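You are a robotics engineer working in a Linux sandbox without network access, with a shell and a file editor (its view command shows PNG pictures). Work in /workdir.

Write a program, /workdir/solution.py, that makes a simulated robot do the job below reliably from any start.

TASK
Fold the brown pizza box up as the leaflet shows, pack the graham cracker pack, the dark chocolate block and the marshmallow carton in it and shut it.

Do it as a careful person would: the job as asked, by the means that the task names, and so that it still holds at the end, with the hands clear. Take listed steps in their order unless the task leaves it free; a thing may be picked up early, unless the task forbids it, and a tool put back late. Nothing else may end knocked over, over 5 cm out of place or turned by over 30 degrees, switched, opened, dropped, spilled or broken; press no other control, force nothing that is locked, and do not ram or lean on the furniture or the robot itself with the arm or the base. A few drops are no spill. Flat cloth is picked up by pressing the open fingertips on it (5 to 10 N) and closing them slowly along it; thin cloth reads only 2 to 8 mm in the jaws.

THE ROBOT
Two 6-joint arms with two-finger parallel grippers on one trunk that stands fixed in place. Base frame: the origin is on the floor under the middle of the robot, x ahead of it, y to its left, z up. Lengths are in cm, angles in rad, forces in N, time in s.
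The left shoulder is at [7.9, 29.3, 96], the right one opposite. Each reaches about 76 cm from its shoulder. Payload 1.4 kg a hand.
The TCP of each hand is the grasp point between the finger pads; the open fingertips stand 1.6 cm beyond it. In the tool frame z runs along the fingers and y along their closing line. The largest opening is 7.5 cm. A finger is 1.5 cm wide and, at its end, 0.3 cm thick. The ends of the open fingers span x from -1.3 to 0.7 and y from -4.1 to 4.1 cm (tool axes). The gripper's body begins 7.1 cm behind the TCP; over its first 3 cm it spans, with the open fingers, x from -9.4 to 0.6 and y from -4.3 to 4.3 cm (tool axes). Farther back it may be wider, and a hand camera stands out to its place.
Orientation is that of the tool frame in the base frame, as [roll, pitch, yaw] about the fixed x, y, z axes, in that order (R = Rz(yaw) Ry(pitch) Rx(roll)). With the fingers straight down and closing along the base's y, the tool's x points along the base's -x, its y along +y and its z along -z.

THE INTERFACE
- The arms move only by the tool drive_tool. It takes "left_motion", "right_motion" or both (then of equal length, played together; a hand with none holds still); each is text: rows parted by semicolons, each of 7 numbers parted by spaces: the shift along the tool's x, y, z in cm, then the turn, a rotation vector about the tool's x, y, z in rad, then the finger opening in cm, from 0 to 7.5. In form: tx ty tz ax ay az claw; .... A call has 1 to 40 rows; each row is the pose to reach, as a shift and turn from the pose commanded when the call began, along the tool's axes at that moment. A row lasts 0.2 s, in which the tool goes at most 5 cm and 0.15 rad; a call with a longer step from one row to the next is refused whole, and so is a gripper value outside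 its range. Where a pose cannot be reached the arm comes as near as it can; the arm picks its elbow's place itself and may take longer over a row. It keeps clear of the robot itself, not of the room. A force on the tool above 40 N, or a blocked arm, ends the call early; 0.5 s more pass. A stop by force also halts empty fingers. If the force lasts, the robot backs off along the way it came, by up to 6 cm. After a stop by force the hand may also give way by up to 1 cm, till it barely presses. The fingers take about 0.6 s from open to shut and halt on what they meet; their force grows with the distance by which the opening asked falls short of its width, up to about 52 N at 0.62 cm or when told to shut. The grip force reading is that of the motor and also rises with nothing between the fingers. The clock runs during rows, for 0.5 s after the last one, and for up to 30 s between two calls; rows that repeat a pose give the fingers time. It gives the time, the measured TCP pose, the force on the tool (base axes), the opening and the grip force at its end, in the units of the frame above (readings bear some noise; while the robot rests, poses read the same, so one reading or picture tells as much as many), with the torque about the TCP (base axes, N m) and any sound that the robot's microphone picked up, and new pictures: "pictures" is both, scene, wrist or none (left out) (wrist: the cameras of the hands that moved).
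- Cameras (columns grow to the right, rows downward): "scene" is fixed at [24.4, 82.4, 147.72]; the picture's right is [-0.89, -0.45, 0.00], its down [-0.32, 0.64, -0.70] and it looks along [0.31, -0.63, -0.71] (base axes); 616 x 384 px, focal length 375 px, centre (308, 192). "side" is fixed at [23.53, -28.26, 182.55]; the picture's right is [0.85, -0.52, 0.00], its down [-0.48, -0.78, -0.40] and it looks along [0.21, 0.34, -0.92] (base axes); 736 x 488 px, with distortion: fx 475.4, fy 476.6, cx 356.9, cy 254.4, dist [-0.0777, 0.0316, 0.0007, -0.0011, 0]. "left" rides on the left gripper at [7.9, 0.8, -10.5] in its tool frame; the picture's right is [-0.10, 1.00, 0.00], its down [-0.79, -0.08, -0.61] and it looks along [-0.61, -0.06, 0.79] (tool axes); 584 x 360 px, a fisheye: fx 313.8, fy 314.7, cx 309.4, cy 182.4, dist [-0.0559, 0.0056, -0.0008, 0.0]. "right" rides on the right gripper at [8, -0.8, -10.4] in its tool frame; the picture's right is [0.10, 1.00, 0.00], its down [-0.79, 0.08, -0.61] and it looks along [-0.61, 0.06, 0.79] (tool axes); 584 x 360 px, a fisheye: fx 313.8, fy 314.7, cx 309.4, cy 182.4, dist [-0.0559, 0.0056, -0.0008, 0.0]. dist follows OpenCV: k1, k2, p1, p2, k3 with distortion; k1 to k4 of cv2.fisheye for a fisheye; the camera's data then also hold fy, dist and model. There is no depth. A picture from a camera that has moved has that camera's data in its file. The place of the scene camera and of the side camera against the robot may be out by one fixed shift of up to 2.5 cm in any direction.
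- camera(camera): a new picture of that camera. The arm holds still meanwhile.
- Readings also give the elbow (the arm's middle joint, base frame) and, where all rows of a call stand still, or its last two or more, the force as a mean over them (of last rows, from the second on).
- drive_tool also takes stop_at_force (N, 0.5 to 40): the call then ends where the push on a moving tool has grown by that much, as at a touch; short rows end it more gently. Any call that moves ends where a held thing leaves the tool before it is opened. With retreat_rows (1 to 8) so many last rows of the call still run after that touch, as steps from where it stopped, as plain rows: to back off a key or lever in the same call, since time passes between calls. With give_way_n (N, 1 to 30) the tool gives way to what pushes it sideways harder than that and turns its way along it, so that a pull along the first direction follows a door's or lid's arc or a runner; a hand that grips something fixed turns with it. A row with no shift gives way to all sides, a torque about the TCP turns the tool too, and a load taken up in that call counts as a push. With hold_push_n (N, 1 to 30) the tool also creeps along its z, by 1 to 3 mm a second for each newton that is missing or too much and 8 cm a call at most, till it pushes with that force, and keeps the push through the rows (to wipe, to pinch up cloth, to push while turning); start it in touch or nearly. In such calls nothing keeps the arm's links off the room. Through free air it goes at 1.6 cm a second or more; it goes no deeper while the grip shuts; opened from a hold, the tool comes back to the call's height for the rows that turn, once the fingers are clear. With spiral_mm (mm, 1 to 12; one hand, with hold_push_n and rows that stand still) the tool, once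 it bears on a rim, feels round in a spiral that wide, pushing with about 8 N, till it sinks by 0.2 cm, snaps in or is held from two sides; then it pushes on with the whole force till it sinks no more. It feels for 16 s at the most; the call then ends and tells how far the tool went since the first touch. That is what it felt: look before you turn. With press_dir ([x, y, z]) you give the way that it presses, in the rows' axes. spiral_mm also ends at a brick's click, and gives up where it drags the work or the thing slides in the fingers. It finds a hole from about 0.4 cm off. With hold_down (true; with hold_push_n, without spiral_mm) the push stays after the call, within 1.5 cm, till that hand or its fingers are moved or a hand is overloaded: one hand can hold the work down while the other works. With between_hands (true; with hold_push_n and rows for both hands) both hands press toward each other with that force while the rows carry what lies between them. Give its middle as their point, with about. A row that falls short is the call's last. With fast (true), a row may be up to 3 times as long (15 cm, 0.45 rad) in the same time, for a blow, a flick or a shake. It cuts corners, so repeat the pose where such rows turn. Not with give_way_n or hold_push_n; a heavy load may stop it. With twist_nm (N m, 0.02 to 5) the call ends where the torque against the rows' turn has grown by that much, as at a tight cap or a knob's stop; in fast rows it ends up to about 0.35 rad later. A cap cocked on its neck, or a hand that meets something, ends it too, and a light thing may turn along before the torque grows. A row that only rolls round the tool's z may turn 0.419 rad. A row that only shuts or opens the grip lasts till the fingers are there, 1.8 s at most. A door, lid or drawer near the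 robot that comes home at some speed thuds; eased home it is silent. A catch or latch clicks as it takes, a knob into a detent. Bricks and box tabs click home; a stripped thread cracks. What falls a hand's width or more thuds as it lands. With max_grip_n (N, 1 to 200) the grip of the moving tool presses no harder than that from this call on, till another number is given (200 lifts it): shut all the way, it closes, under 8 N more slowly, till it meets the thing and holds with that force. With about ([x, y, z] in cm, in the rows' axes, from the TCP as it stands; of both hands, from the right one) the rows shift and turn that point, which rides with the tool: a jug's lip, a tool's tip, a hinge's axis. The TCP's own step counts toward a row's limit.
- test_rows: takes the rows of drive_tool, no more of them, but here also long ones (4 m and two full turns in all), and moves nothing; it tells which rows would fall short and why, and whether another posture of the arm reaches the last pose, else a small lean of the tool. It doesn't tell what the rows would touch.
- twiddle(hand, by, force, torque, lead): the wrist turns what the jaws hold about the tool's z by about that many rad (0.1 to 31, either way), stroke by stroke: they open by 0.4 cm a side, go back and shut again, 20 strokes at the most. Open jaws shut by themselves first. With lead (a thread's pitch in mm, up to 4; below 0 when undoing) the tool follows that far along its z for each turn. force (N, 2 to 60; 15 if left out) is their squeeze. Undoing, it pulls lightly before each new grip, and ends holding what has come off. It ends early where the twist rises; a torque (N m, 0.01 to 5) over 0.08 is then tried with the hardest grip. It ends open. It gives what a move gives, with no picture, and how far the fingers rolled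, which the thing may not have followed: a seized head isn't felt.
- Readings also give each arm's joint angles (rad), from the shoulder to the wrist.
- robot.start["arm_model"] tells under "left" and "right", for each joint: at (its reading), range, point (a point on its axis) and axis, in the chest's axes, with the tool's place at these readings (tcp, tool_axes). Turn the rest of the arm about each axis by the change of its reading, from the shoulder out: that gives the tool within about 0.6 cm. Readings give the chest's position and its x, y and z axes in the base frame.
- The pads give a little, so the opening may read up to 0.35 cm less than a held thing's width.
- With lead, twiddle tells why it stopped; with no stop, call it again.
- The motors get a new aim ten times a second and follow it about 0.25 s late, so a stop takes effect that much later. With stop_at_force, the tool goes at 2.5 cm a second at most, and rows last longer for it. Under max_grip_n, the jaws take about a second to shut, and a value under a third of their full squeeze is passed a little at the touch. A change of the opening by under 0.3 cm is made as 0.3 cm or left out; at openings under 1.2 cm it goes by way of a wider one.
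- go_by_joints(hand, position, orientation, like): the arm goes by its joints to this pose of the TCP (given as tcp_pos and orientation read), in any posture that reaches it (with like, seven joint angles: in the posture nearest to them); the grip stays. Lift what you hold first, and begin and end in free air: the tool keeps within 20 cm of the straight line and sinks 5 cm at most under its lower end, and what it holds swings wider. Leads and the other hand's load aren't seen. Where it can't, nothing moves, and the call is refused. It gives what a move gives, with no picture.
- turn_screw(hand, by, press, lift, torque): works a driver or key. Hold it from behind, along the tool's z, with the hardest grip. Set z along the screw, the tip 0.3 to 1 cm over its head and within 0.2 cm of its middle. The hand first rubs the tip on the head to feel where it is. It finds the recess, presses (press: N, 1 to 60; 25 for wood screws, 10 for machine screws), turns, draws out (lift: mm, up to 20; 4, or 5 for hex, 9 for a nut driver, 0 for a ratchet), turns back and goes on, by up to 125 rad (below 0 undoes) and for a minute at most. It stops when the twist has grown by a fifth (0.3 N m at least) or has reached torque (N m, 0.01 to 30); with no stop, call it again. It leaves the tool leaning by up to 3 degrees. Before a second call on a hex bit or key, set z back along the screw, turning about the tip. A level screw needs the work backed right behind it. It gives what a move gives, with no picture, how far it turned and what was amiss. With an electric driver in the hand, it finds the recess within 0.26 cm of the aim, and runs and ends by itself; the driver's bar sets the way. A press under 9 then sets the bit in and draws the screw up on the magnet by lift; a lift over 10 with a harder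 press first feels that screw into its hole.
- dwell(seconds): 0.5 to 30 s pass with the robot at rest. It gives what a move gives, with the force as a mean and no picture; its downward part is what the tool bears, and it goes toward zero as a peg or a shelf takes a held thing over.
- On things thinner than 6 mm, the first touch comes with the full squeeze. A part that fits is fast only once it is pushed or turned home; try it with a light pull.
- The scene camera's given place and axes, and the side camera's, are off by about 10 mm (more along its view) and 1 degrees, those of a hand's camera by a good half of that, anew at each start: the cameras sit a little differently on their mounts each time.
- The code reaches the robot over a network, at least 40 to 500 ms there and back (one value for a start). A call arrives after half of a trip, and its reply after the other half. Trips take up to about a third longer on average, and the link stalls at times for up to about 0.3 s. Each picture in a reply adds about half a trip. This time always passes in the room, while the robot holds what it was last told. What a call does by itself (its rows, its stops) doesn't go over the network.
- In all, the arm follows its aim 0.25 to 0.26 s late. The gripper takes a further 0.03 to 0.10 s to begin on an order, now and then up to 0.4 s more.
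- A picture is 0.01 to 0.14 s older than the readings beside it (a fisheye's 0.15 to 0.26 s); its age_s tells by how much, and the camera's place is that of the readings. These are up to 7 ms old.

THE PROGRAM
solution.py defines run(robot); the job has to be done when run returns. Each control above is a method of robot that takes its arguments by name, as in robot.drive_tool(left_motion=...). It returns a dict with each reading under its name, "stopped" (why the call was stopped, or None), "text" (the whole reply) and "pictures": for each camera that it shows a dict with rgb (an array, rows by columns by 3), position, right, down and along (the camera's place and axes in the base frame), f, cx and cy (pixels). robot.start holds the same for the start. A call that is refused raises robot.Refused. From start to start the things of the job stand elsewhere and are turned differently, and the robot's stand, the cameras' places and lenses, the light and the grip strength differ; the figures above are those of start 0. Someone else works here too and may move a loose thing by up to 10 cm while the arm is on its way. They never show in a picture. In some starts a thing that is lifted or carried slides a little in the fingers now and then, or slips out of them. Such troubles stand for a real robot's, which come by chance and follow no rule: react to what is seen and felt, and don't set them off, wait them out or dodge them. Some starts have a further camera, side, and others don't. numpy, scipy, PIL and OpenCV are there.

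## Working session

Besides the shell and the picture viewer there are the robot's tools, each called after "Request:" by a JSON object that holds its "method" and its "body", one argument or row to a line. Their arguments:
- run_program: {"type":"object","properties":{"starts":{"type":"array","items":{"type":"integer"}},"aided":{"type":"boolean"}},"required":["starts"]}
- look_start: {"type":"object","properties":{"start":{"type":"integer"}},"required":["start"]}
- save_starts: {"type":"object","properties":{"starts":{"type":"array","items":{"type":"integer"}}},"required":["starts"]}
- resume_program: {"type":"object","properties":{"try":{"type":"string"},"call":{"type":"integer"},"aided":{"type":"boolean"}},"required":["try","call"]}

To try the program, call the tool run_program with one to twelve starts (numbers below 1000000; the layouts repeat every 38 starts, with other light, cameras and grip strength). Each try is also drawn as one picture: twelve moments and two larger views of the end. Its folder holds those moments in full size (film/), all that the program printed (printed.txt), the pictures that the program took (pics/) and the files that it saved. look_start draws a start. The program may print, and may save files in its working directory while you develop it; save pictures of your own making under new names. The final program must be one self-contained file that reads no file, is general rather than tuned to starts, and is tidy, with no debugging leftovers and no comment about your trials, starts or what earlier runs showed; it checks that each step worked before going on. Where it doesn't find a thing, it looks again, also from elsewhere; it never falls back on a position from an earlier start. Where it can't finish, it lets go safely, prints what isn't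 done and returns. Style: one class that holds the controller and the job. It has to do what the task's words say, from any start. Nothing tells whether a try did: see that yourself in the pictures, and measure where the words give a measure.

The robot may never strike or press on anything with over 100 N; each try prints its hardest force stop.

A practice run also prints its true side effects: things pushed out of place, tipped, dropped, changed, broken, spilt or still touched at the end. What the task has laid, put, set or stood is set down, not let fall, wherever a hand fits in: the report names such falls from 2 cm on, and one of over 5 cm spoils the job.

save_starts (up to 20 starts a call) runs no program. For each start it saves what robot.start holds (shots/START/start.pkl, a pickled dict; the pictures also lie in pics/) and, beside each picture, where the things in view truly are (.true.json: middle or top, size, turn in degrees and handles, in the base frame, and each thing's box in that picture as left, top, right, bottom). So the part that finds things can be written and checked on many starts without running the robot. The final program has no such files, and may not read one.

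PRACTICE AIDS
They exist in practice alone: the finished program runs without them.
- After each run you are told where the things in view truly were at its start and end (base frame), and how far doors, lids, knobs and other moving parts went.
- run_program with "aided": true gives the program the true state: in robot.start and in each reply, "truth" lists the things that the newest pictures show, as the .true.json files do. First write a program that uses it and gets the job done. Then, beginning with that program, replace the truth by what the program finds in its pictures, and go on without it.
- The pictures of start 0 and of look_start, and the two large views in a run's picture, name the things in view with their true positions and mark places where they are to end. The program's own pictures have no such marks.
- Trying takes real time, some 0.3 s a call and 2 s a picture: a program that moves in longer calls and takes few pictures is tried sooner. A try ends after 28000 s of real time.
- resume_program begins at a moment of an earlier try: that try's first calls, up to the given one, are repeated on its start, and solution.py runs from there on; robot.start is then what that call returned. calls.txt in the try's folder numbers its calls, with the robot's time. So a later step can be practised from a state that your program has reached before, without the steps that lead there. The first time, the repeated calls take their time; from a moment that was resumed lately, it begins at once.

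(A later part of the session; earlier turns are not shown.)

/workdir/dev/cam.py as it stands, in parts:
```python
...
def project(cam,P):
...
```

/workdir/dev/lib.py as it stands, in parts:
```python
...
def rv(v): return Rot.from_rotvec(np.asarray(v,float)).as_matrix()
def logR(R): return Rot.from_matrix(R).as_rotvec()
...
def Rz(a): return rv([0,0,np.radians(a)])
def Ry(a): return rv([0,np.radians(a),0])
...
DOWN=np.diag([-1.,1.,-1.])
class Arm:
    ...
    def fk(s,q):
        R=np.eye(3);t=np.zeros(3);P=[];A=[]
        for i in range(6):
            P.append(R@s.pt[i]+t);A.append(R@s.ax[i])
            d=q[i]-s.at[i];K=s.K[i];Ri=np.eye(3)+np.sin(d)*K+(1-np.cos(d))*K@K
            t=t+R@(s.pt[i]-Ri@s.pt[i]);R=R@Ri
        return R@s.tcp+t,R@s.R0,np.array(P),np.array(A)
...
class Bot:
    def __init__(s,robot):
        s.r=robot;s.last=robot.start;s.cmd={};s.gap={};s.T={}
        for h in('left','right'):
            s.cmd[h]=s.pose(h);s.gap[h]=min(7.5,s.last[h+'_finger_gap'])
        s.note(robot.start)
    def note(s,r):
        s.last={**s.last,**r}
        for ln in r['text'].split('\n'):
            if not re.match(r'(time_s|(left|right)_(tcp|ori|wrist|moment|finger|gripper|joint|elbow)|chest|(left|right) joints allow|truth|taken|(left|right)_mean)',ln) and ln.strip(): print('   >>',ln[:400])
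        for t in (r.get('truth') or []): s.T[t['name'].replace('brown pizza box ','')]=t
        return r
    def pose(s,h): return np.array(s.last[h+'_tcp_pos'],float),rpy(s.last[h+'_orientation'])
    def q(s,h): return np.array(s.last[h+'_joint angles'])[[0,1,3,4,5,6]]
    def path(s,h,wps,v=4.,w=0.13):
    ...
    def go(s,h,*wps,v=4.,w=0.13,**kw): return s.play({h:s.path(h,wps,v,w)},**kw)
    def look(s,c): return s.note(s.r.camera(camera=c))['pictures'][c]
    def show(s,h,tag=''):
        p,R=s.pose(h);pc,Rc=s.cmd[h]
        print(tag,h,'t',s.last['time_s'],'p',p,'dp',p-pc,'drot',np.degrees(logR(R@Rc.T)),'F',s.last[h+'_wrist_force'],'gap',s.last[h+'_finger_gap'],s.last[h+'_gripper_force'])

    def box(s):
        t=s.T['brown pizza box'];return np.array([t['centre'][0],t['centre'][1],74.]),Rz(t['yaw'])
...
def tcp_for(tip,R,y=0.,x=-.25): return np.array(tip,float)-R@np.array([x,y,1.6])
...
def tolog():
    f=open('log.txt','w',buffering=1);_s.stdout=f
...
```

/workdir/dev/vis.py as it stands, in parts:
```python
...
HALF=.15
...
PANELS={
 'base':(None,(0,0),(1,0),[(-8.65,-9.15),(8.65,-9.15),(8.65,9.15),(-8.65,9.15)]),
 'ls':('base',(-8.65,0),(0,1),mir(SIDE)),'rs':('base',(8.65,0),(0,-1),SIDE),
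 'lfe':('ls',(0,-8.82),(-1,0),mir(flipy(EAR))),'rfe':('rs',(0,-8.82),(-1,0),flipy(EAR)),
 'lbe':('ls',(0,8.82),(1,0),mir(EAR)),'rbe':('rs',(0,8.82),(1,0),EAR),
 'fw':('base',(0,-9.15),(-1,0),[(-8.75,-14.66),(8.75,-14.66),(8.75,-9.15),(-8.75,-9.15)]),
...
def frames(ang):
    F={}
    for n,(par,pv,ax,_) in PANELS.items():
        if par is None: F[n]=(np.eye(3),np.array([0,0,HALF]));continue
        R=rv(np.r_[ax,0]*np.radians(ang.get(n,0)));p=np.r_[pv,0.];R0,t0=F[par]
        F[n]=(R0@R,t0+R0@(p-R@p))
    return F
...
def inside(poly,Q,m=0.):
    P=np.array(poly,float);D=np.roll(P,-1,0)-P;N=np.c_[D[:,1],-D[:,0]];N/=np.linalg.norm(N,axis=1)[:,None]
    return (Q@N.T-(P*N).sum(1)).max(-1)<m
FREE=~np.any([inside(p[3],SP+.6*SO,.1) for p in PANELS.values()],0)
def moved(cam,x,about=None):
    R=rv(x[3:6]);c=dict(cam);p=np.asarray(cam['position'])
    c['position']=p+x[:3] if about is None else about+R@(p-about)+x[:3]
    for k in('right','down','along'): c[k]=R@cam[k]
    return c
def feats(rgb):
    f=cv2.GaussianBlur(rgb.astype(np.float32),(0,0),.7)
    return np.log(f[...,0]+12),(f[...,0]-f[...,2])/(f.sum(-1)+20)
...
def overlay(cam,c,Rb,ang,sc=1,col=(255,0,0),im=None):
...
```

View /workdir/view/a.png

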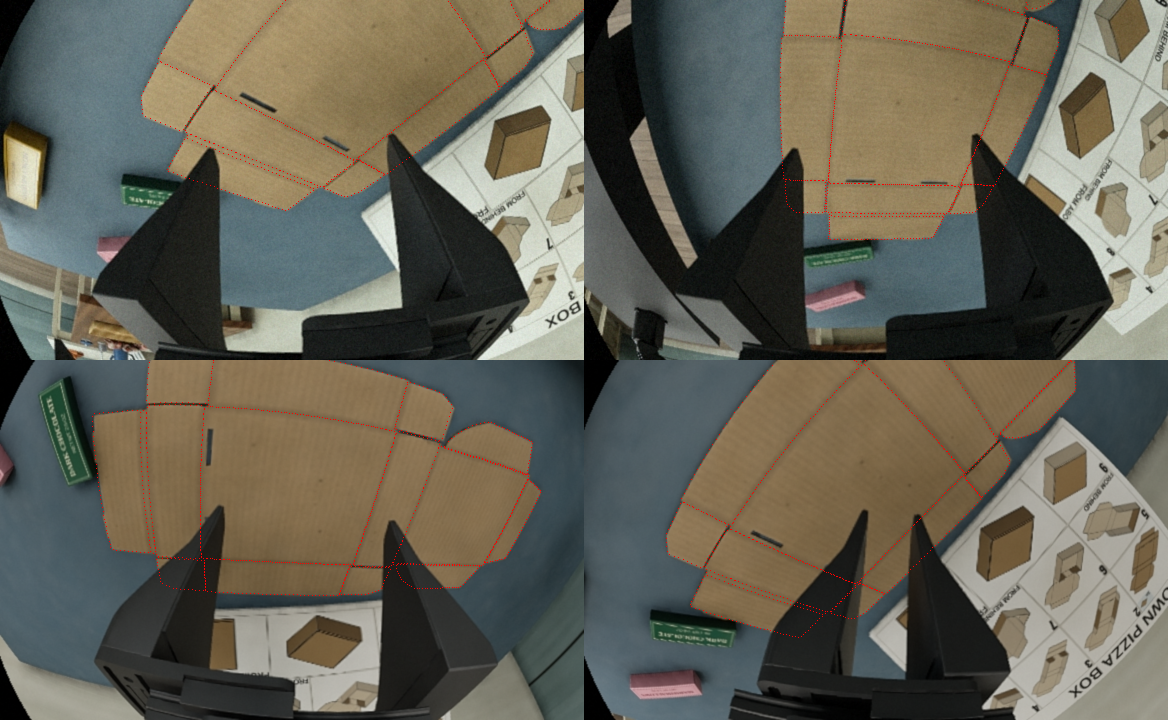

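```bash
cd /workdir; cat > dev/t5.py <<'E'
import sys; sys.path.insert(0,'dev')
from vis import *
data,st=pickle.load(open('dev/cal37.pkl','rb'))
np.set_printoptions(precision=2,suppress=True,linewidth=200)
for h in('left','right'):
    A=Arm(st['arm_model'][h]);D=[d for d in data if d['h']==h and d['n']>90 and d['mad']<.3]
    print(h,len(D),'fk vs read',np.abs([A.fk(d['q'])[0]-d['pose'][0] for d in D]).max(0))
    def tau(q):
        p,R,P,Ax=A.fk(q);pts=[(P[1]+P[2])/2,(P[2]+P[3])/2,P[4],p+R@[-4.5,0,-11]];m=[1.4,1.,.5,.9];first=[2,3,4,6]
        return np.array([sum(np.cross(x-P[j],[0,0,-9.8*mm])@Ax[j] for x,mm,f in zip(pts,m,first) if j<f)/100 for j in range(6)])
    for d in D: d['tau']=tau(d['q'])
    def res(x,mode,full=False):
        out=[]
        for d in D:
            dq=x[:6].copy()
            if mode>0: dq+=x[12:18]*d['tau']*.01
            if mode>1: dq+=x[18:24]*np.tanh(d['tau']/.05)
            p0,R0,_,_=A.fk(d['q']);p1,R1,_,_=A.fk(d['q']+dq)
            p,R=d['pose'];pt=p+p1-p0+x[24:27]*(mode>2);Rt=R1@R0.T@R
            cam=d['cam'];pc=pt+Rt@(R.T@(cam['position']-p)+x[6:9]);dR=Rt@rv(x[9:12])@R.T
            tip=pc+dR@(p-cam['position'])
            out.append(np.r_[tip-p-d['dp'],logR(dR@d['dR'].T)*20])
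        out=np.array(out)
        return out if full else np.r_[out.ravel()/.1,x[:6]/.1,x[6:9]/.6,x[9:12]/.015,x[12:18]/2,x[18:24]/.03,x[24:]/.5]
    for mode in(0,1,2,3):
        s=least_squares(res,np.zeros(27),args=(mode,));x=s.x;r=res(x,mode,True)
        print(mode,'rms',r.std(0)[:3],np.degrees(r.std(0)[3:]/20),'dq',np.degrees(x[:6]),'cam',x[6:9],np.degrees(x[9:12]),'flex',x[12:18],'bl',np.degrees(x[18:24]),x[24:])
    print(np.array([d['tau'] for d in D]).mean(0),np.array([d['tau'] for d in D]).std(0))
E
python3 dev/t5.py
```

```text
left 22 fk vs read [0.05 0.06 0.07]
0 rms [0.33 0.5  0.45] [0.7  0.79 0.28] dq [ 2.3  -2.63  5.26 -7.13  2.29  0.3 ] cam [-1.    0.51  0.14] [ 0.43 -0.23 -0.16] flex [0. 0. 0. 0. 0. 0.] bl [0. 0. 0. 0. 0. 0.] [0. 0. 0.]
1 rms [0.27 0.43 0.42] [0.92 0.82 0.27] dq [ 2.28 -3.73  1.7  -6.17  2.28  0.26] cam [-1.06  0.5   0.22] [ 0.42 -0.09 -0.16] flex [ 0.    0.13  1.42 -4.78  2.57  0.04] bl [0. 0. 0. 0. 0. 0.] [0. 0. 0.]
2 rms [0.27 0.43 0.42] [0.91 0.82 0.28] dq [ 2.29 -3.42  1.55 -4.7   2.28  0.26] cam [-1.06  0.5   0.22] [ 0.43 -0.09 -0.16] flex [-0.    0.13  1.43 -4.76  2.76  0.02] bl [-0.   -0.31  0.14 -1.49 -0.02  0.43] [0. 0. 0.]
3 rms [0.26 0.29 0.38] [0.55 0.59 0.28] dq [-0.91 -0.32 -1.19 -4.92  1.49 -2.62] cam [-0.96  0.35  0.5 ] [ 0.06 -0.22 -0.02] flex [ 0.   -0.1   1.32 -2.7   0.44 -0.03] bl [-0.   -0.03 -0.11 -0.89 -0.   -0.77] [-2.16 -1.37  0.24]
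[ 0.    9.07  4.95  0.44 -0.   -0.  ] [0.   1.91 0.17 0.16 0.1  0.  ]
right 22 fk vs read [0.07 0.05 0.06]
0 rms [0.21 0.25 0.16] [0.16 0.43 0.21] dq [-0.52  1.44 -1.73  2.37  0.48 -0.26] cam [-0.05  0.28  0.44] [ 0.51 -0.31 -0.11] flex [0. 0. 0. 0. 0. 0.] bl [0. 0. 0. 0. 0. 0.] [0. 0. 0.]
1 rms [0.18 0.23 0.12] [0.21 0.45 0.21] dq [-0.51  2.5   0.15  2.04  0.54 -0.24] cam [-0.04  0.27  0.47] [ 0.41 -0.37 -0.12] flex [ 0.   -0.15 -0.78  2.52 -1.16 -0.06] bl [0. 0. 0. 0. 0. 0.] [0. 0. 0.]
2 rms [0.18 0.23 0.12] [0.21 0.45 0.21] dq [-0.51  2.28  0.16  1.9   0.54 -0.23] cam [-0.04  0.27  0.48] [ 0.41 -0.36 -0.12] flex [ 0.   -0.15 -0.79  2.54 -1.57 -0.02] bl [ 0.    0.21  0.01  0.15  0.04 -0.6 ] [0. 0. 0.]
3 rms [0.18 0.18 0.12] [0.15 0.44 0.2 ] dq [-0.27  0.49  1.5   0.9   0.56 -0.02] cam [-0.02  0.26  0.42] [ 0.38 -0.39 -0.09] flex [-0.   -0.03 -0.41  1.29 -1.08 -0.04] bl [ 0.    0.04  0.13  0.23  0.08 -1.11] [0.59 0.21 0.19]
[ 0.   10.05  5.06  0.45  0.01  0.  ] [0.   1.32 0.15 0.18 0.11 0.  ]
```

```bash
cd /workdir; cat > dev/t5.py <<'E'
import sys; sys.path.insert(0,'dev')
from vis import *
data,st=pickle.load(open('dev/cal37.pkl','rb'))
np.set_printoptions(precision=2,suppress=True,linewidth=200)
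for h in('left','right'):
    A=Arm(st['arm_model'][h]);D=[d for d in data if d['h']==h and d['n']>90 and d['mad']<.3]
    def chain(q):
        R=np.eye(3);t=np.zeros(3);out=[(R,A.pt[0])]
        for i in range(6):
            Ri=rv(A.ax[i]*(q[i]-A.at[i]));t=t+R@(A.pt[i]-Ri@A.pt[i]);R=R@Ri;out.append((R,R@A.pt[i]+t))
        return out
    for d in D: d['ch']=chain(d['q'])
    Js=[];ys=[]
    for d in D:
        p,R=d['pose'];J=[]
        sk=lambda v:np.array([[0,-v[2],v[1]],[v[2],0,-v[0]],[-v[1],v[0],0]])
        for Rk,pk in d['ch'][:-1]+[(R,p)]:
            J.append(np.block([[Rk,-sk(p-pk)@Rk],[np.zeros((3,3)),20*Rk]]))
        Js.append(np.hstack(J));ys.append(np.r_[d['dp'],20*logR(d['dR'])])
    Js=np.array(Js);ys=np.array(ys)
    def fit(sig,idx):
        J=Js[idx].reshape(-1,42)*sig;y=ys[idx].ravel()
        return sig*np.linalg.solve(J.T@J+.1**2*np.eye(42),J.T@y)
    for name,sig in(('all',np.tile([1,1,1,.05,.05,.05],7)),('rot',np.r_[np.tile([0,0,0,.05,.05,.05],6),1,1,1,.02,.02,.02])):
        x=fit(sig,np.arange(len(D)));r=ys-Js@x
        loo=np.array([ys[i]-Js[i]@fit(sig,np.delete(np.arange(len(D)),i)) for i in range(len(D))])
        print(h,name,r.std(0),'loo',loo.std(0));x=x.reshape(7,6);x[:,3:]=np.degrees(x[:,3:]);print(x)
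    if h=='left':
        for d,rr in zip(D,r): print(d['q'],rr,np.sqrt(np.diag(d['cov']))[:3]*.5)
E
python3 dev/t5.py
```

```text
left all [0.25 0.22 0.32 0.18 0.22 0.09] loo [0.41 0.32 0.51 0.23 0.25 0.1 ]
[[-1.06 -1.22  0.56  0.57  0.11  0.67]
 [-0.95  1.32  0.56 -0.27 -1.44  0.67]
 [-0.2   0.41 -0.69 -0.23  0.25 -0.85]
 [ 0.24 -0.12 -1.21 -0.    0.3  -0.27]
 [ 0.44 -0.37 -0.53 -2.83 -3.18  0.92]
 [-0.26 -0.94  0.08  0.28 -0.5  -1.26]
 [-1.07  0.57 -0.07  0.06 -0.2   1.48]]
left rot [0.3  0.29 0.36 0.19 0.25 0.11] loo [0.37 0.36 0.45 0.24 0.27 0.12]
[[  0.     0.     0.     0.95  -0.52   0.61]
 [  0.     0.     0.   -10.32  -9.39   0.61]
 [  0.     0.     0.     9.49   8.18  -1.65]
 [  0.     0.     0.     2.05   1.89  -1.31]
 [  0.     0.     0.    -6.5   -1.06   0.47]
 [  0.     0.     0.     2.53  -3.99   2.42]
 [ -1.26   0.7    0.65   0.34  -0.15   2.81]]
[0.77 0.66 1.34 0.93 1.69 0.04] [ 0.03  0.24 -0.03  0.06  0.2  -0.1 ] [0.02 0.05 0.03]
[ 0.54  0.41  1.52  1.09  1.55 -0.69] [-0.14 -0.19  0.02 -0.01 -0.05  0.12] [0.04 0.03 0.03]
[0.41 0.73 1.19 1.04 1.42 1.91] [-0.2  -0.17 -0.29  0.09 -0.01 -0.05] [0.04 0.03 0.01]
[0.28 0.94 0.9  1.36 1.39 1.33] [-0.55  0.1  -0.38 -0.02  0.17 -0.08] [0.03 0.02 0.01]
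[0.4  0.53 1.39 1.11 1.5  0.29] [-0.27  0.38  0.02 -0.03  0.09  0.08] [0.03 0.05 0.01]
[ 0.23  0.78  1.19  1.13  1.43 -0.68] [-0.72  0.65 -0.21  0.12 -0.15  0.04] [0.03 0.01 0.01]
[0.39 0.44 1.76 0.78 1.42 1.78] [ 0.21 -0.03 -0.14  0.08 -0.04  0.06] [0.04 0.04 0.04]
[0.77 0.72 1.16 1.12 1.66 0.34] [-0.05  0.2   0.17 -0.01  0.38 -0.11] [0.03 0.05 0.04]
[ 0.57  0.11  2.07  0.69  1.7  -0.51] [-0.22 -0.34 -0.   -0.05 -0.13  0.09] [0.02 0.01 0.05]
[ 0.64  0.51  1.56  0.82  1.76 -0.93] [ 0.09  0.07 -0.04  0.16  0.    0.17] [0.05 0.02 0.02]
[0.31 0.16 2.12 0.58 1.38 1.82] [ 0.24  0.11  0.23 -0.08  0.05 -0.08] [0.03 0.05 0.04]
[ 0.67  0.94  0.92  1.15  1.69 -0.78] [-0.35  0.4  -0.35  0.08 -0.09  0.09] [0.02 0.03 0.01]
[ 0.62  0.1   2.13  0.43  1.72 -1.28] [ 0.08 -0.07  0.15 -0.02 -0.12 -0.01] [0.03 0.02 0.03]
[ 0.84  0.99  0.85  1.27  1.96 -0.81] [-0.47 -0.29 -0.37  0.18 -0.13  0.14] [0.05 0.04 0.02]
[ 0.62  0.68  1.4   1.01  1.48 -1.32] [ 0.08  0.17 -0.31 -0.11 -0.22  0.1 ] [0.03 0.03 0.01]
[ 0.61  0.53  1.62  0.92  1.87 -1.19] [ 0.23 -0.16  0.09  0.04  0.29  0.01] [0.05 0.01 0.02]
[0.43 0.39 1.68 0.82 1.23 1.55] [ 0.03 -0.08 -0.12 -0.   -0.21 -0.03] [0.03 0.04 0.03]
[0.56 1.16 0.49 1.39 1.39 0.23] [ 0.65 -0.27  1.36 -0.81 -0.95 -0.27] [0.04 0.04 0.01]
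[0.37 0.64 1.44 0.95 1.38 1.79] [-0.03 -0.14 -0.2   0.1   0.01 -0.02] [0.04 0.03 0.01]
[ 0.93  0.57  1.54  0.83  1.78 -0.94] [ 0.19 -0.23 -0.2  -0.08 -0.08  0.2 ] [0.02 0.04 0.04]
[0.29 0.15 2.   0.76 1.35 0.65] [-0.12  0.24  0.36 -0.06  0.03 -0.03] [0.01 0.02 0.01]
[ 0.9   0.34  2.05  0.53  2.04 -0.75] [ 0.09 -0.69 -0.05  0.16 -0.08  0.13] [0.01 0.02 0.03]
right all [0.18 0.14 0.08 0.06 0.15 0.07] loo [0.29 0.18 0.11 0.07 0.18 0.08]
[[ 1.26  0.48  0.05 -0.71 -0.48  0.02]
 [-0.62 -0.09  0.05 -0.52  0.17  0.02]
 [-0.05 -0.15 -0.24 -0.    0.48  0.25]
 [-0.09 -0.14  0.05  0.2   0.55  0.18]
 [ 0.03 -0.16  0.21  0.18  0.69 -0.76]
 [ 0.04 -0.02 -0.07  0.31  0.38 -0.12]
 [-0.1   0.21  0.09  0.35 -0.44 -0.12]]
right rot [0.2  0.22 0.09 0.05 0.14 0.08] loo [0.25 0.26 0.11 0.06 0.16 0.08]
[[ 0.    0.    0.   -0.52 -0.63 -0.35]
 [ 0.    0.    0.    0.43  5.47 -0.35]
 [ 0.    0.    0.   -0.82 -4.83 -0.05]
 [ 0.    0.    0.   -0.16 -0.56  0.32]
 [ 0.    0.    0.   -2.1   2.1  -0.61]
 [ 0.    0.    0.    3.04  0.21  0.49]
 [-0.12  0.18  0.49  0.45 -0.4   0.02]]
```

```bash
cd /workdir; cat > dev/t6.py <<'E'
import sys; sys.path.insert(0,'dev')
from vis import *
data,st=pickle.load(open('dev/cal37.pkl','rb'))
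np.set_printoptions(precision=2,suppress=True,linewidth=200)
for h in('left','right'):
    A=Arm(st['arm_model'][h]);D=[d for d in data if d['h']==h and d['n']>90 and d['mad']<.3]
    g=np.array([d['ap'] for d in D if d['g']>7]);ap=np.nanmedian(g,0);print(h,ap.ravel(), np.nanmedian([d['ap'] for d in D if d['g']<7],0).ravel())
    d=D[0];p,R=d['pose']
    f=lambda x:(project(moved(d['cam'],np.r_[R@x[:3],R@x[3:]]),[p+R@[.7,s*3.9,1.6] for s in(-1,1)])-ap).ravel()
    s=least_squares(lambda x:np.r_[f(x)/.3,x[:3]/.6,x[3:]/.01],np.zeros(6));x=s.x;print('mount',x[:3],np.degrees(x[3:]),f(x))
    rows=[]
    for d in D:
        p,R=d['pose'];Rt=d['dR']@R@rv(x[3:]).T
        pt=d['cm']['position']-Rt@(R.T@(d['cam']['position']-p)+x[:3])
        _,_,P,Ax=A.fk(d['q']);Jw=Ax.T;Jv=np.cross(Ax,p-P).T
        e=np.r_[pt-p,logR(Rt@R.T)];dq=np.linalg.solve(np.r_[Jv,Jw],e)
        rows.append(np.r_[d['q'],e[:3],np.degrees(dq),np.degrees(dq[1:4].sum())])
    rows=np.array(rows);print(rows[np.argsort(rows[:,5])])
E
python3 dev/t6.py
```

```text
left [210.   147.88 391.5  133.5 ] [271.   141.62 326.5  137.38]
mount [-0.81  0.3   0.83] [ 0.16 -0.06 -0.49] [ 0.03  0.04 -0.02 -0.04]
[[  0.62   0.68   1.4    1.01   1.48  -1.32  -0.3   -1.38   0.17   2.54  -4.14   6.85  -8.14   2.13   0.85  -5.44]
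 [  0.62   0.1    2.13   0.43   1.72  -1.28  -0.85  -1.57   1.27   4.38  -3.64   3.7   -4.65   4.     1.31  -4.59]
 [  0.61   0.53   1.62   0.92   1.87  -1.19  -0.25  -1.74   0.55   2.96  -2.02   2.47  -3.77   1.84   0.91  -3.32]
 [  0.93   0.57   1.54   0.83   1.78  -0.94  -0.67  -1.6    0.18   2.81  -2.06   3.82  -5.96   2.32   1.15  -4.2 ]
 [  0.64   0.51   1.56   0.82   1.76  -0.93  -0.35  -1.56   0.67   3.02  -2.61   3.66  -5.05   2.98   1.01  -4.  ]
 [  0.84   0.99   0.85   1.27   1.96  -0.81  -0.72  -1.75  -0.2    2.72  -3.16   6.89  -7.2    2.37   1.23  -3.47]
 [  0.67   0.94   0.92   1.15   1.69  -0.78  -0.31  -1.12   0.13   2.    -5.48  10.25  -9.34   2.23   0.21  -4.57]
 [  0.9    0.34   2.05   0.53   2.04  -0.75  -0.85  -1.79   0.38   4.12  -0.9    1.69  -3.39   3.16   2.41  -2.61]
 [  0.54   0.41   1.52   1.09   1.55  -0.69  -0.18  -1.72   0.3    3.54  -3.3    4.16  -5.83   2.8    1.6   -4.97]
 [  0.23   0.78   1.19   1.13   1.43  -0.68  -0.13  -0.66   0.28   1.79  -6.46  10.15  -9.28   2.28  -0.02  -5.6 ]
 [  0.57   0.11   2.07   0.69   1.7   -0.51  -0.45  -1.67   0.48   4.64  -3.46   3.79  -5.09   3.64   2.32  -4.76]
 [  0.77   0.66   1.34   0.93   1.69   0.04  -0.12  -0.96   0.28   1.74  -3.     4.57  -5.72   1.7   -0.75  -4.15]
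 [  0.56   1.16   0.49   1.39   1.39   0.23   1.3   -1.12   1.49   0.82 -12.46  20.28 -16.19   1.2   -1.47  -8.37]
 [  0.4    0.53   1.39   1.11   1.5    0.29  -0.06  -0.64   0.11   1.85  -4.44   6.    -6.55   2.22  -0.07  -4.99]
 [  0.77   0.72   1.16   1.12   1.66   0.34  -0.08  -0.88   0.31   1.46  -3.1    4.43  -5.32   1.26  -0.95  -3.98]
 [  0.29   0.15   2.     0.76   1.35   0.65  -0.23  -0.57   0.36   2.43  -4.73   4.35  -5.12   2.71   0.24  -5.5 ]
 [  0.28   0.94   0.9    1.36   1.39   1.33  -0.49  -0.43  -0.17   1.32  -7.37  13.01 -10.52   1.87  -0.62  -4.89]
 [  0.43   0.39   1.68   0.82   1.23   1.55  -0.81  -0.83   0.07   2.52  -4.91   6.92  -8.06   3.04   0.3   -6.05]
 [  0.39   0.44   1.76   0.78   1.42   1.78  -0.53  -0.74   0.31   2.33  -4.48   6.13  -7.01   2.83   0.45  -5.36]
 [  0.37   0.64   1.44   0.95   1.38   1.79  -0.64  -0.88   0.3    2.2   -4.95   7.44  -7.74   2.6    0.18  -5.25]
 [  0.31   0.16   2.12   0.58   1.38   1.82  -0.62  -0.62   0.71   2.4   -4.86   4.89  -5.38   2.71   0.1   -5.34]
 [  0.41   0.73   1.19   1.04   1.42   1.91  -0.78  -0.97   0.39   2.21  -5.76   9.38  -8.76   2.67  -0.04  -5.14]]
right [219.75 145.12 391.75 160.12] [280.   149.62 333.25 154.12]
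mount [0.04 0.19 0.39] [ 0.13  0.05 -0.29] [ 0.01  0.03 -0.   -0.03]
[[ 0.75  0.4   1.66  0.88  1.81 -1.25  0.18 -0.55 -0.28 -0.62  1.5  -1.61  2.15  0.34 -0.09  2.04]
 [ 0.71  0.62  1.32  1.16  1.76 -1.15  0.03 -0.37 -0.24 -0.21  1.36 -1.44  1.78  0.6   0.28  1.71]
 [ 0.59  0.69  1.2   1.06  1.77 -1.    0.02 -0.23 -0.26 -0.11  1.82 -2.49  2.54  0.43  0.1   1.87]
 [ 0.62  0.98  0.82  1.34  1.51 -0.62  0.3  -0.51 -0.13 -0.53  2.55 -4.19  3.26  0.6   0.16  1.62]
 [ 0.69  0.91  0.84  1.18  1.68 -0.61  0.07 -0.47 -0.33 -0.33  2.04 -3.02  2.82  0.41 -0.09  1.84]
 [ 0.89  0.76  1.33  0.85  1.99 -0.3   0.4  -0.79 -0.39 -0.82  1.32 -1.2   1.59  0.51 -0.58  1.7 ]
 [ 0.9   0.55  1.51  0.97  1.93 -0.29  0.42 -0.59 -0.18 -0.76  1.78 -2.02  2.32  0.62 -0.22  2.08]
 [ 0.6   0.57  1.46  0.92  1.72 -0.23  0.13 -0.38 -0.18 -0.29  1.61 -2.07  2.26  0.55 -0.35  1.81]
 [ 0.44  0.25  1.84  0.84  1.33  0.16  0.09 -0.36 -0.14 -0.29  1.34 -1.54  1.95  0.76  0.17  1.75]
 [ 0.83  0.84  0.89  1.5   1.66  0.29  0.53 -0.51 -0.19 -0.59  2.44 -3.48  2.81  1.17  0.25  1.78]
 [ 0.49  0.75  1.02  1.41  1.31  0.33  0.29 -0.33 -0.11 -0.25  2.04 -3.17  2.62  1.03  0.4   1.49]
 [ 0.59  0.41  1.8   0.66  1.32  0.45  0.19 -0.6  -0.29 -0.52  1.31 -1.64  2.45  0.91 -0.15  2.12]
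 [ 0.64  0.77  1.01  1.25  1.41  0.51  0.33 -0.67 -0.16 -0.57  2.02 -3.22  3.25  1.07  0.04  2.04]
 [ 0.44  1.12  0.85  0.85  0.95  1.31 -0.28 -0.75 -0.51 -0.28 -1.05  2.2   0.28  1.48 -0.09  1.43]
 [ 0.5   0.67  1.28  0.98  1.4   1.37  0.42 -0.14 -0.23  0.01  3.66 -6.38  5.92  1.26  0.68  3.21]
 [ 0.74  0.4   1.77  0.48  1.58  1.53  0.33 -0.63 -0.71 -0.48  1.7  -2.23  3.36  1.   -0.09  2.83]
 [ 0.47  0.86  1.02  1.04  1.26  1.61  0.2  -0.36 -0.43 -0.16  2.97 -5.24  4.99  1.06  0.14  2.71]
 [ 1.02  0.61  1.46  0.73  1.78  1.76  0.39 -1.25 -0.85 -0.96  0.68 -0.13  1.99  0.53 -0.85  2.55]
 [ 0.65  0.75  1.1   1.04  1.69  1.89  0.22 -0.57 -0.59 -0.33  2.6  -3.97  4.07  0.96  0.16  2.7 ]
 [ 0.54  0.5   1.41  1.11  1.31  1.93 -0.18 -0.82 -0.81 -0.36  0.09  0.99  0.58  1.29 -0.06  1.66]
 [ 0.76  0.9   0.89  1.27  1.58  1.95  0.45 -0.79 -0.49 -0.78  3.54 -5.87  5.34  0.68 -0.27  3.01]
 [ 0.58  0.84  1.18  0.89  1.4   1.98  0.54 -0.91 -0.6  -1.08  3.12 -5.26  5.54  0.23 -0.54  3.4 ]]
```

```bash
cd /workdir; cat > dev/t7.py <<'E'
import sys; sys.path.insert(0,'dev')
from vis import *
from scipy.optimize import minimize
data,st=pickle.load(open('dev/cal37.pkl','rb'))
np.set_printoptions(precision=3,suppress=True,linewidth=200)
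sk=lambda v:np.array([[0,-v[2],v[1]],[v[2],0,-v[0]],[-v[1],v[0],0]])
Z=np.zeros((3,3));I=np.eye(3)
sets=[]
for h in('left','right'):
    A=Arm(st['arm_model'][h]);D=[d for d in data if d['h']==h and d['n']>90 and d['mad']<.3]
    B=[];ys=[];qs=[]
    for d in D:
        p,R=d['pose'];_,_,P,Ax=A.fk(d['q']);Jv=np.cross(Ax,p-P).T;Jw=Ax.T
        # wrist offsets whose shift the first three joints take back
        comp=-Jv[:,:3].T@np.linalg.solve(Jv[:,:3]@Jv[:,:3].T+4*I,Jv[:,3:])
        Jc=np.r_[Jv[:,3:]+Jv[:,:3]@comp,20*(Jw[:,3:]+Jw[:,:3]@comp)]
        Rq=rv(A.ax[0]*d['q'][0]);dp=(p-[42,5,85])/10
        B.append([np.r_[Jv,20*Jw],np.r_[0*Jv,20*Jw][:,3:],Jc,np.r_[I,Z],np.r_[Rq,Z],np.r_[R,Z],np.r_[Z,20*R],np.r_[Z,20*I],np.r_[np.kron(I,dp),np.zeros((3,9))]])
        ys.append(np.r_[d['dp'],20*logR(d['dR'])]);qs.append(d['q'])
    sets.append(([np.vstack([b[k] for b in B]) for k in range(len(B[0]))],np.concatenate(ys),np.array(qs)))
names='joint wristrot comp pos posq1 toolpos toolrot worldrot lin gp_p gp_r len n_p n_r'.split()
def K(x,S):
    Bs,y,q=S;s=np.exp(x);Km=sum(s[k]**2*b@b.T for k,b in enumerate(Bs))
    d=(q[:,None]-q[None])*[1,1,1,1,1,.4];G=np.exp(-.5*(d**2).sum(-1)/s[11]**2)
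    return Km+np.kron(G,np.diag([s[9]**2]*3+[s[10]**2]*3))+np.kron(np.eye(len(q)),np.diag([s[12]**2]*3+[s[13]**2]*3))
def nll(x):
    t=0
    for S in sets:
        Km=K(x,S);t+=S[1]@np.linalg.solve(Km,S[1])+np.linalg.slogdet(Km)[1]
    return t
x=np.log([.01,.03,.03,.5,.5,.5,.01,.01,.1,.2,.1,1,.1,.1]);x=minimize(nll,x,method='L-BFGS-B',bounds=[(-8,2)]*14).x
print(dict(zip(names,np.exp(x).round(4))))
for S in sets:
    Ki=np.linalg.inv(K(x,S));a=Ki@S[1]
    r=np.array([np.linalg.solve(Ki[i:i+6,i:i+6],a[i:i+6]) for i in range(0,len(a),6)]);print(r.std(0),np.median(np.abs(r),0)*1.48)
E
python3 dev/t7.py
```

```text
{'joint': np.float64(0.0162), 'wristrot': np.float64(0.0406), 'comp': np.float64(0.0247), 'pos': np.float64(0.7623), 'posq1': np.float64(0.2831), 'toolpos': np.float64(0.5775), 'toolrot': np.float64(0.003), 'worldrot': np.float64(0.0074), 'lin': np.float64(0.101), 'gp_p': np.float64(0.2997), 'gp_r': np.float64(0.1614), 'len': np.float64(0.3532), 'n_p': np.float64(0.0003), 'n_r': np.float64(0.0004)}
[0.367 0.198 0.433 0.209 0.218 0.088] [0.108 0.22  0.154 0.072 0.099 0.104]
[0.244 0.251 0.145 0.075 0.186 0.08 ] [0.21  0.257 0.104 0.056 0.135 0.073]
```

```bash
cd /workdir; cat >> dev/vis.py <<'E'
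def edges(ang,eye):
    F=frames(ang);P=np.zeros((len(SN),3));O=P.copy();T=P.copy()
    for n,(R,t) in F.items():
        m=SN==n;side=np.sign((eye-(R@np.r_[SP[m].mean(0),0]+t))@R[:,2])
        P[m]=np.c_[SP[m],np.full(m.sum(),side*HALF)]@R.T+t;O[m]=SO[m]@R[:,:2].T;T[m]=np.cross(R[:,2],O[m])
    vis=np.ones(len(P),bool)
    for n,(R,t) in F.items():
        a=(eye-t)@R;b=(P-t)@R;s=a[2]/(a[2]-b[:,2]+1e-9);Q=a[:2]+s[:,None]*(b[:,:2]-a[:2])
        vis&=~((SN!=n)&(s>0)&(s<.99)&inside(PANELS[n][3],Q,.1))
    return P,O,T,vis
def fit_cam(cam,c,Rb,ang,widths=(30,16,8,4,3),prior=(1,.03)):
    L,C=feats(cam['rgb']);x=np.zeros(6);about=np.asarray(cam['position'])+cam['along']*14
    P,O,T,vis=edges(ang,(cam['position']-c)@Rb);P=c+P[vis]@Rb.T;O=O[vis]@Rb.T;T=T[vis]@Rb.T
    for w in widths:
        cm=moved(cam,x,about);uv=project(cm,P);t=project(cm,P+.05*T)-uv;t/=np.linalg.norm(t,axis=1)[:,None]
        n=np.c_[t[:,1],-t[:,0]];n*=np.sign(((project(cm,P+.05*O)-uv)*n).sum(1))[:,None]
        s=np.arange(-w-5,w+5.01,.5);G=uv[:,None]+s[None,:,None]*n[:,None]
        sm=lambda I:np.mean([map_coordinates(I,[G[...,1]+k*t[:,1:2],G[...,0]+k*t[:,0:1]],order=1,cval=np.nan) for k in(-1.5,0,1.5)],0)
        l,ch=sm(L),sm(C);i=np.arange(10,len(s)-10)
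        g=np.nan_to_num((l[:,i-2]-l[:,i+2])*(ch[:,i-6]>.07)*(ch[:,i+10]<-.03)*(ch[:,i-10]>.07))
        k=g.argmax(1).clip(1,len(i)-2);r=np.arange(len(k));a,b_,c_=g[r,k-1],g[r,k],g[r,k+1]
        ok=(b_>.1)&(a>0)&(c_>0)&((P-cm['position'])@cm['along']>3)&FREE[vis]
        off=s[i][k]+.25*np.clip((a-c_)/np.minimum(a-2*b_+c_,-1e-6),-1,1)
        tgt=uv+off[:,None]*n
        f=lambda x:np.r_[((project(moved(cam,x,about),P[ok])-tgt[ok])*n[ok]).sum(1)/max(1.,w/4),x[:3]/prior[0],x[3:]/prior[1]]
        sol=least_squares(f,x,loss='cauchy',x_scale=[1,1,1,.05,.05,.05]);x=sol.x
    return moved(cam,x,about),ok.sum(),np.median(np.abs(sol.fun))
E
cat > dev/exp.py <<'E'
from vis import *
MOUNT={'left':([-.81,.3,.83],np.radians([.16,-.06,-.49])),'right':([.04,.19,.39],np.radians([.13,.05,-.29]))}
AB=lambda n:''.join(w[0] for w in n.split())
class X(Bot):
    """experiments on start 37 in the box's true frame; poses are those of a point on the fingertips"""
    def __init__(s,robot):
        tolog();Bot.__init__(s,robot);st=pickle.load(open('/workdir/dev/cal37.pkl','rb'))[1]
        s.A={h:Arm(st['arm_model'][h]) for h in MOUNT};s.n=0
        s.err={'left':(np.array([-.4,-1,.3]),rv(np.radians([0,-5.6,-1.1]))),'right':(np.array([.2,-.5,-.4]),rv(np.radians([-2.2,1.2,-.3])))}
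        if 'truth' in robot.start and 'brown pizza box' in s.T: s.c,s.Rb=s.box()
    def angles(s): return {AB(n):t['now'] for n,t in s.T.items() if 'now' in t}
    def anchor(s,h,fit=True):
        cam=s.look(h);s.c,s.Rb=s.box();p,R=s.pose(h);m,w=MOUNT[h]
        def camof(pt,Rt):
            c=dict(cam);c['position']=pt+Rt@(R.T@(cam['position']-p)+m)
            for k in('right','down','along'): c[k]=Rt@rv(w)@R.T@cam[k]
            return c
        cm=camof(p+s.err[h][0],s.err[h][1]@R)
        if fit:
            cm,n,mad=fit_cam(cm,s.c,s.Rb,s.angles())
            ax=lambda c:np.array([c[k] for k in('right','down','along')]).T
            u,_,v=np.linalg.svd(ax(cm)@ax(cam).T);Rt=u@v@R@rv(w).T;pt=cm['position']-Rt@(R.T@(cam['position']-p)+m)
            print('anchor',h,n,'%.2f'%mad,pt-p,np.degrees(logR(Rt@R.T)))
            if n>25: s.err[h]=(pt-p,Rt@R.T)
        s.n+=1;cv2.imwrite('o%02d.png'%s.n,overlay(cm,s.c,s.Rb,s.angles())[...,::-1])
    def read(s,h,tip,R,y=0,x=-.05):
        R=s.Rb@R;p=tcp_for(s.c+s.Rb@np.array(tip,float),R,y,x)
        return p-s.err[h][0],s.err[h][1].T@R
    def tip(s,h,y=0,x=-.05):
        p,R=s.pose(h);R=s.err[h][1]@R
        return (p+s.err[h][0]+R@[x,y,1.6]-s.c)@s.Rb
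    def mv(s,h,tips,R,g,y=0,x=-.05,**kw):
        tips=np.atleast_2d(tips)
        r=s.go(h,*[(*s.read(h,t,R,y,x),g) for t in tips],**kw);s.rep(h,tips[-1],y,x);return r
    def rep(s,h,want='',y=0,x=-.05):
        t=s.T['brown pizza box'];now={x['name'].replace('brown pizza box ','') for x in s.last.get('truth') or []}
        print(h[0],'t%.0f'%s.last['time_s'],want,'at',s.tip(h,y,x),'F',s.last[h+'_wrist_force'],'g',s.last[h+'_finger_gap'],'|',*t['centre'],t['yaw'],t['tilt'],' '.join(f"{AB(n)}={x['now']:.0f}" for n,x in sorted(s.T.items()) if 'now' in x and n in now and abs(x['now'])>.5))
E
cat > solution.py <<'E'
import sys
sys.path.insert(0,'/workdir/dev')
from exp import *
def run(robot):
    b=X(robot)
    R=Ry(-30)@Rz(-90)@DOWN;g=4;y=-g/2
    b.mv('left',[(-16,4,8),(-16,4,5)],R,g,y);b.anchor('left')
    Rr=Rz(70)@Ry(-30)@DOWN
    b.mv('right',[(2,-7,10),(2,-7,4)],Rr,0);b.anchor('right')
    b.mv('right',(2,-7,-1),Rr,0,v=.5)
    b.mv('left',(-15.3,4,1),R,g,y,v=1);b.anchor('left')
    for x,z in ((-15,-.2),(-14.3,-.2),(-13.8,-.2),(-13.3,-.2),(-13.2,.3),(-13.1,.8),(-13,1.3),(-12.5,2),(-11.5,2.5),(-10,3),(-8.5,3),(-7,3),(-6,2.5),(-10,3),(-13,3)):
        b.mv('left',(x,4,z),R,g,y,v=.5)
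        if x in(-13.3,-13,-10): b.anchor('left',False)
    robot.dwell(seconds=20);b.look('side');b.rep('left')
E
cat > dev/last.sh <<'E'
d=$(ls -d /workdir/runs/* | tail -1); cut -c1-${1:-190} $d/log.txt; tail -5 $d/printed.txt
E
```

```text
(no output)
```

Request:
{"method": "run_program", "body": {
  "starts": [37],
  "aided": true
}}

```text
start 37: the program ran to its end; ended at 57 s after 29 calls; force stops 0; side effects: snack box is still touched; picture: runs/009_start37/film.png
truly, at the start (base frame, cm): brown pizza box middle [46.6, 2.2, 74.1], turned 2.0 degrees; graham cracker pack middle [22.1, -27.0, 75.1], turned -92.0 degrees; brown pizza box inside top [46.6, 2.4, 74.3], turned 2.0 degrees; dark chocolate block middle [40.6, -22.0, 74.8], turned -162.0 degrees; marshmallow carton middle [40.9, -37.2, 75.3], turned -142.0 degrees; brown pizza box left side middle [35.2, 1.8, 74.1], turned to -0.0 degrees (shut 90.0, open 0.0); brown pizza box left front ear middle [35.6, -9.9, 74.1], turned to -0.0 degrees (shut 90.0, open 0.0); brown pizza box left back ear middle [34.9, 13.6, 74.1], turned to 0.0 degrees (shut 90.0, open 0.0); brown pizza box front wall middle [47.0, -9.7, 74.1], turned to -0.0 degrees (shut 90.0, open 0.0); brown pizza box wall top middle [47.1, -12.8, 74.1], turned to -0.0 degrees (shut 90.0, open 0.0); brown pizza box inner wall middle [47.2, -15.9, 74.1], turned to -0.0 degrees (shut 90.0, open 0.0); brown pizza box back wall middle [46.3, 14.1, 74.1], turned to -0.0 degrees (shut 90.0, open 0.0); brown pizza box left lid wing middle [35.6, 25.5, 74.1], turned to 0.0 degrees (shut 90.0, open 0.0); brown pizza box right side middle [58.1, 2.5, 74.1], turned to -0.0 degrees (shut 90.0, open 0.0); brown pizza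 box right front ear middle [58.4, -9.2, 74.1], turned to -0.0 degrees (shut 90.0, open 0.0); brown pizza box lid middle [46.0, 25.5, 74.1], turned to 0.0 degrees (shut 90.0, open 0.0)
truly, at the end (base frame, cm): brown pizza box middle [47.7, 2.5, 74.1], turned 1.0 degrees; graham cracker pack middle [22.1, -27.0, 75.1], turned -92.0 degrees; brown pizza box inside top [47.7, 2.7, 74.3], turned 1.0 degrees; dark chocolate block middle [40.6, -22.0, 74.8], turned -162.0 degrees; marshmallow carton middle [40.9, -37.2, 75.3], turned -142.0 degrees; brown pizza box front wall middle [47.8, -9.4, 74.1], turned to 0.0 degrees (shut 90.0, open 0.0); brown pizza box left side middle [36.2, 2.4, 74.2], turned to 0.0 degrees (shut 90.0, open 0.0); brown pizza box wall top middle [47.8, -12.5, 74.1], turned to -0.0 degrees (shut 90.0, open 0.0); brown pizza box left back ear middle [36.1, 14.2, 74.2], turned to 0.0 degrees (shut 90.0, open 0.0); brown pizza box inner wall middle [47.8, -15.5, 74.1], turned to -0.0 degrees (shut 90.0, open 0.0); brown pizza box right front ear middle [59.2, -9.1, 74.2], turned to 0.0 degrees (shut 90.0, open 0.0); brown pizza box right side middle [59.1, 2.6, 74.2], turned to 0.0 degrees (shut 90.0, open 0.0); brown pizza box left front ear middle [36.4, -9.3, 74.2], turned to 0.0 degrees (shut 90.0, open 0.0); brown pizza box back wall middle [47.5, 14.5, 74.1], turned to -0.0 degrees (shut 90.0, open 0.0); brown pizza box left lid wing middle [37.1, 26.1, 74.2], turned to 0.0 degrees (shut 90.0, open 0.0); brown pizza box right back ear middle [58.9, 14.4, 74.2], turned to 0.0 degrees (shut 90.0, open 0.0)
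truly, parts that move: brown pizza box left side turns from 90 (shut) to 0 (open) degrees: -0 at the start, -0 to -0 on the way, 0 at the end; brown pizza box left front ear turns from 90 (shut) to 0 (open) degrees: -0 at the start, -0 to -0 on the way, 0 at the end; brown pizza box left back ear turns from 90 (shut) to 0 (open) degrees: 0 at the start, 0 to 0 on the way, 0 at the end; brown pizza box front wall turns from 90 (shut) to 0 (open) degrees: -0 at the start, -0 to -0 on the way, 0 at the end; brown pizza box wall top turns from 90 (shut) to 0 (open) degrees: -0 at the start, -0 to -0 on the way, -0 at the end; brown pizza box inner wall turns from 90 (shut) to 0 (open) degrees: -0 at the start, -0 to -0 on the way, -0 at the end; brown pizza box back wall turns from 90 (shut) to 0 (open) degrees: -0 at the start, -0 to -0 on the way, -0 at the end; brown pizza box left lid wing turns from 90 (shut) to 0 (open) degrees: 0 at the start, 0 to 0 on the way, 0 at the end
```

```bash
cd /workdir; bash dev/last.sh
```

```text
l t4 [-16   4   5] at [-16.02   3.9    5.11] F [0.1, 0.5, 2.0] g 4.0 | 46.6 2.2 74.1 2.0 0 
anchor left 130 0.17 [-0.74 -1.52  0.47] [-1.86 -3.98 -1.64]
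r t7 [ 2 -7  4] at [ 1.97 -6.99  4.12] F [0.7, 1.6, 1.4] g 0.0 | 46.6 2.2 74.1 2.0 0 
anchor right 167 0.12 [ 0.06 -0.65 -0.37] [-1.12  1.65 -0.55]
r t11 [ 2 -7 -1] at [ 2.22 -6.85  0.67] F [-4.7, -2.4, 6.9] g 0.0 | 46.8 2.3 74.1 2.0 0 
l t12 [-15.3   4.    1. ] at [-15.44   3.81   1.14] F [-0.4, -0.2, 1.3] g 4.0 | 46.8 2.3 74.1 2.0 0 
anchor left 77 0.11 [-0.66 -1.53  0.27] [-1.89 -4.2  -1.99]
l t14 [-15.    4.   -0.2] at [-15.12   4.01   0.07] F [-0.5, -0.4, 3.0] g 4.0 | 46.8 2.3 74.1 2.0 0 
l t16 [-14.3   4.   -0.2] at [-14.58   4.24   0.08] F [-2.8, 1.9, 2.4] g 4.0 | 46.8 2.3 74.1 2.0 0 
l t17 [-13.8   4.   -0.2] at [-14.43   4.2    0.08] F [-2.4, -3.1, 2.1] g 4.02 | 46.8 2.3 74.1 2.0 0 
l t18 [-13.3   4.   -0.2] at [-13.96   4.17   0.05] F [-3.2, 2.6, 2.7] g 4.02 | 47.0 2.3 74.2 2.0 0 
l t19 [-13.2   4.    0.3] at [-13.7    4.33   0.13] F [-1.7, 0.5, -0.2] g 4.02 | 47.6 2.5 74.2 1.0 0 
l t20 [-13.1   4.    0.8] at [-13.39   4.     0.49] F [-1.6, 0.1, -1.1] g 4.0 | 47.6 2.5 74.1 1.0 0 
l t22 [-13.    4.    1.3] at [-13.29   3.99   1.05] F [-0.7, -0.3, -1.5] g 4.0 | 47.6 2.5 74.1 1.0 0 
l t23 [-12.5   4.    2. ] at [-12.71   4.19   1.74] F [-0.7, 0.2, -0.6] g 4.0 | 47.6 2.5 74.1 1.0 0 
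l t25 [-11.5   4.    2.5] at [-11.72   4.14   2.33] F [-0.4, -0.6, -1.2] g 4.0 | 47.6 2.5 74.1 1.0 0 
l t26 [-10   4   3] at [-10.1    4.03   3.11] F [-1.1, 0.5, 1.2] g 4.0 | 47.6 2.5 74.1 1.0 0 
l t28 [-8.5  4.   3. ] at [-8.56  4.01  3.29] F [-1.6, 1.0, 1.0] g 4.0 | 47.6 2.5 74.1 1.0 0 
l t29 [-7  4  3] at [-7.13  3.98  3.14] F [-1.9, 2.2, 1.1] g 4.0 | 47.6 2.5 74.1 1.0 0 
l t31 [-6.   4.   2.5] at [-6.13  4.08  2.7 ] F [-1.5, 1.3, 1.6] g 4.0 | 47.6 2.5 74.1 1.0 0 
l t33 [-10   4   3] at [-10.11   4.15   2.78] F [1.9, -2.5, -0.8] g 4.0 | 47.6 2.5 74.1 1.0 0 
l t36 [-13   4   3] at [-13.1    4.04   2.83] F [0.3, -1.6, -0.7] g 4.0 | 47.6 2.5 74.1 1.0 0 
l t36  at [-11.36   4.04   3.81] F [0.3, -1.6, -0.7] g 4.0 | 47.7 2.5 74.1 1.0 0 
```

```bash
cd /workdir; cat > solution.py <<'E'
import sys
sys.path.insert(0,'/workdir/dev')
from exp import *
def run(robot):
    b=X(robot)
    R=Ry(-30)@Rz(-90)@DOWN;g=4;y=-g/2
    b.mv('left',[(-16,4,8),(-16,4,5)],R,g,y);b.anchor('left')
    Rr=Rz(70)@Ry(-30)@DOWN
    b.mv('right',[(2,-7,10),(2,-7,4)],Rr,0);b.anchor('right')
    b.mv('right',(2,-7,-3),Rr,0,v=.5)
    b.mv('left',(-15.3,0,1),R,g,y,v=1);b.anchor('left')
    for x,z in ((-14.7,-.2),(-14.,-.2),(-13.3,-.2),(-12.6,-.2),(-12.4,.3),(-12.3,.6),(-12.2,.9),(-12.1,1.3),(-12,2),(-11.5,2.5),(-10,3),(-8.5,3),(-7,3),(-6,2.5),(-10,3),(-13,3)):
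        b.mv('left',(x,0,z),R,g,y,v=.2)
        if x<-12: b.note(robot.dwell(seconds=.5));b.rep('right')
        if x in(-12.6,-12.2,-10): b.anchor('left',False)
    robot.dwell(seconds=20);b.look('side');b.rep('left')
E
```

```text
(no output)
```

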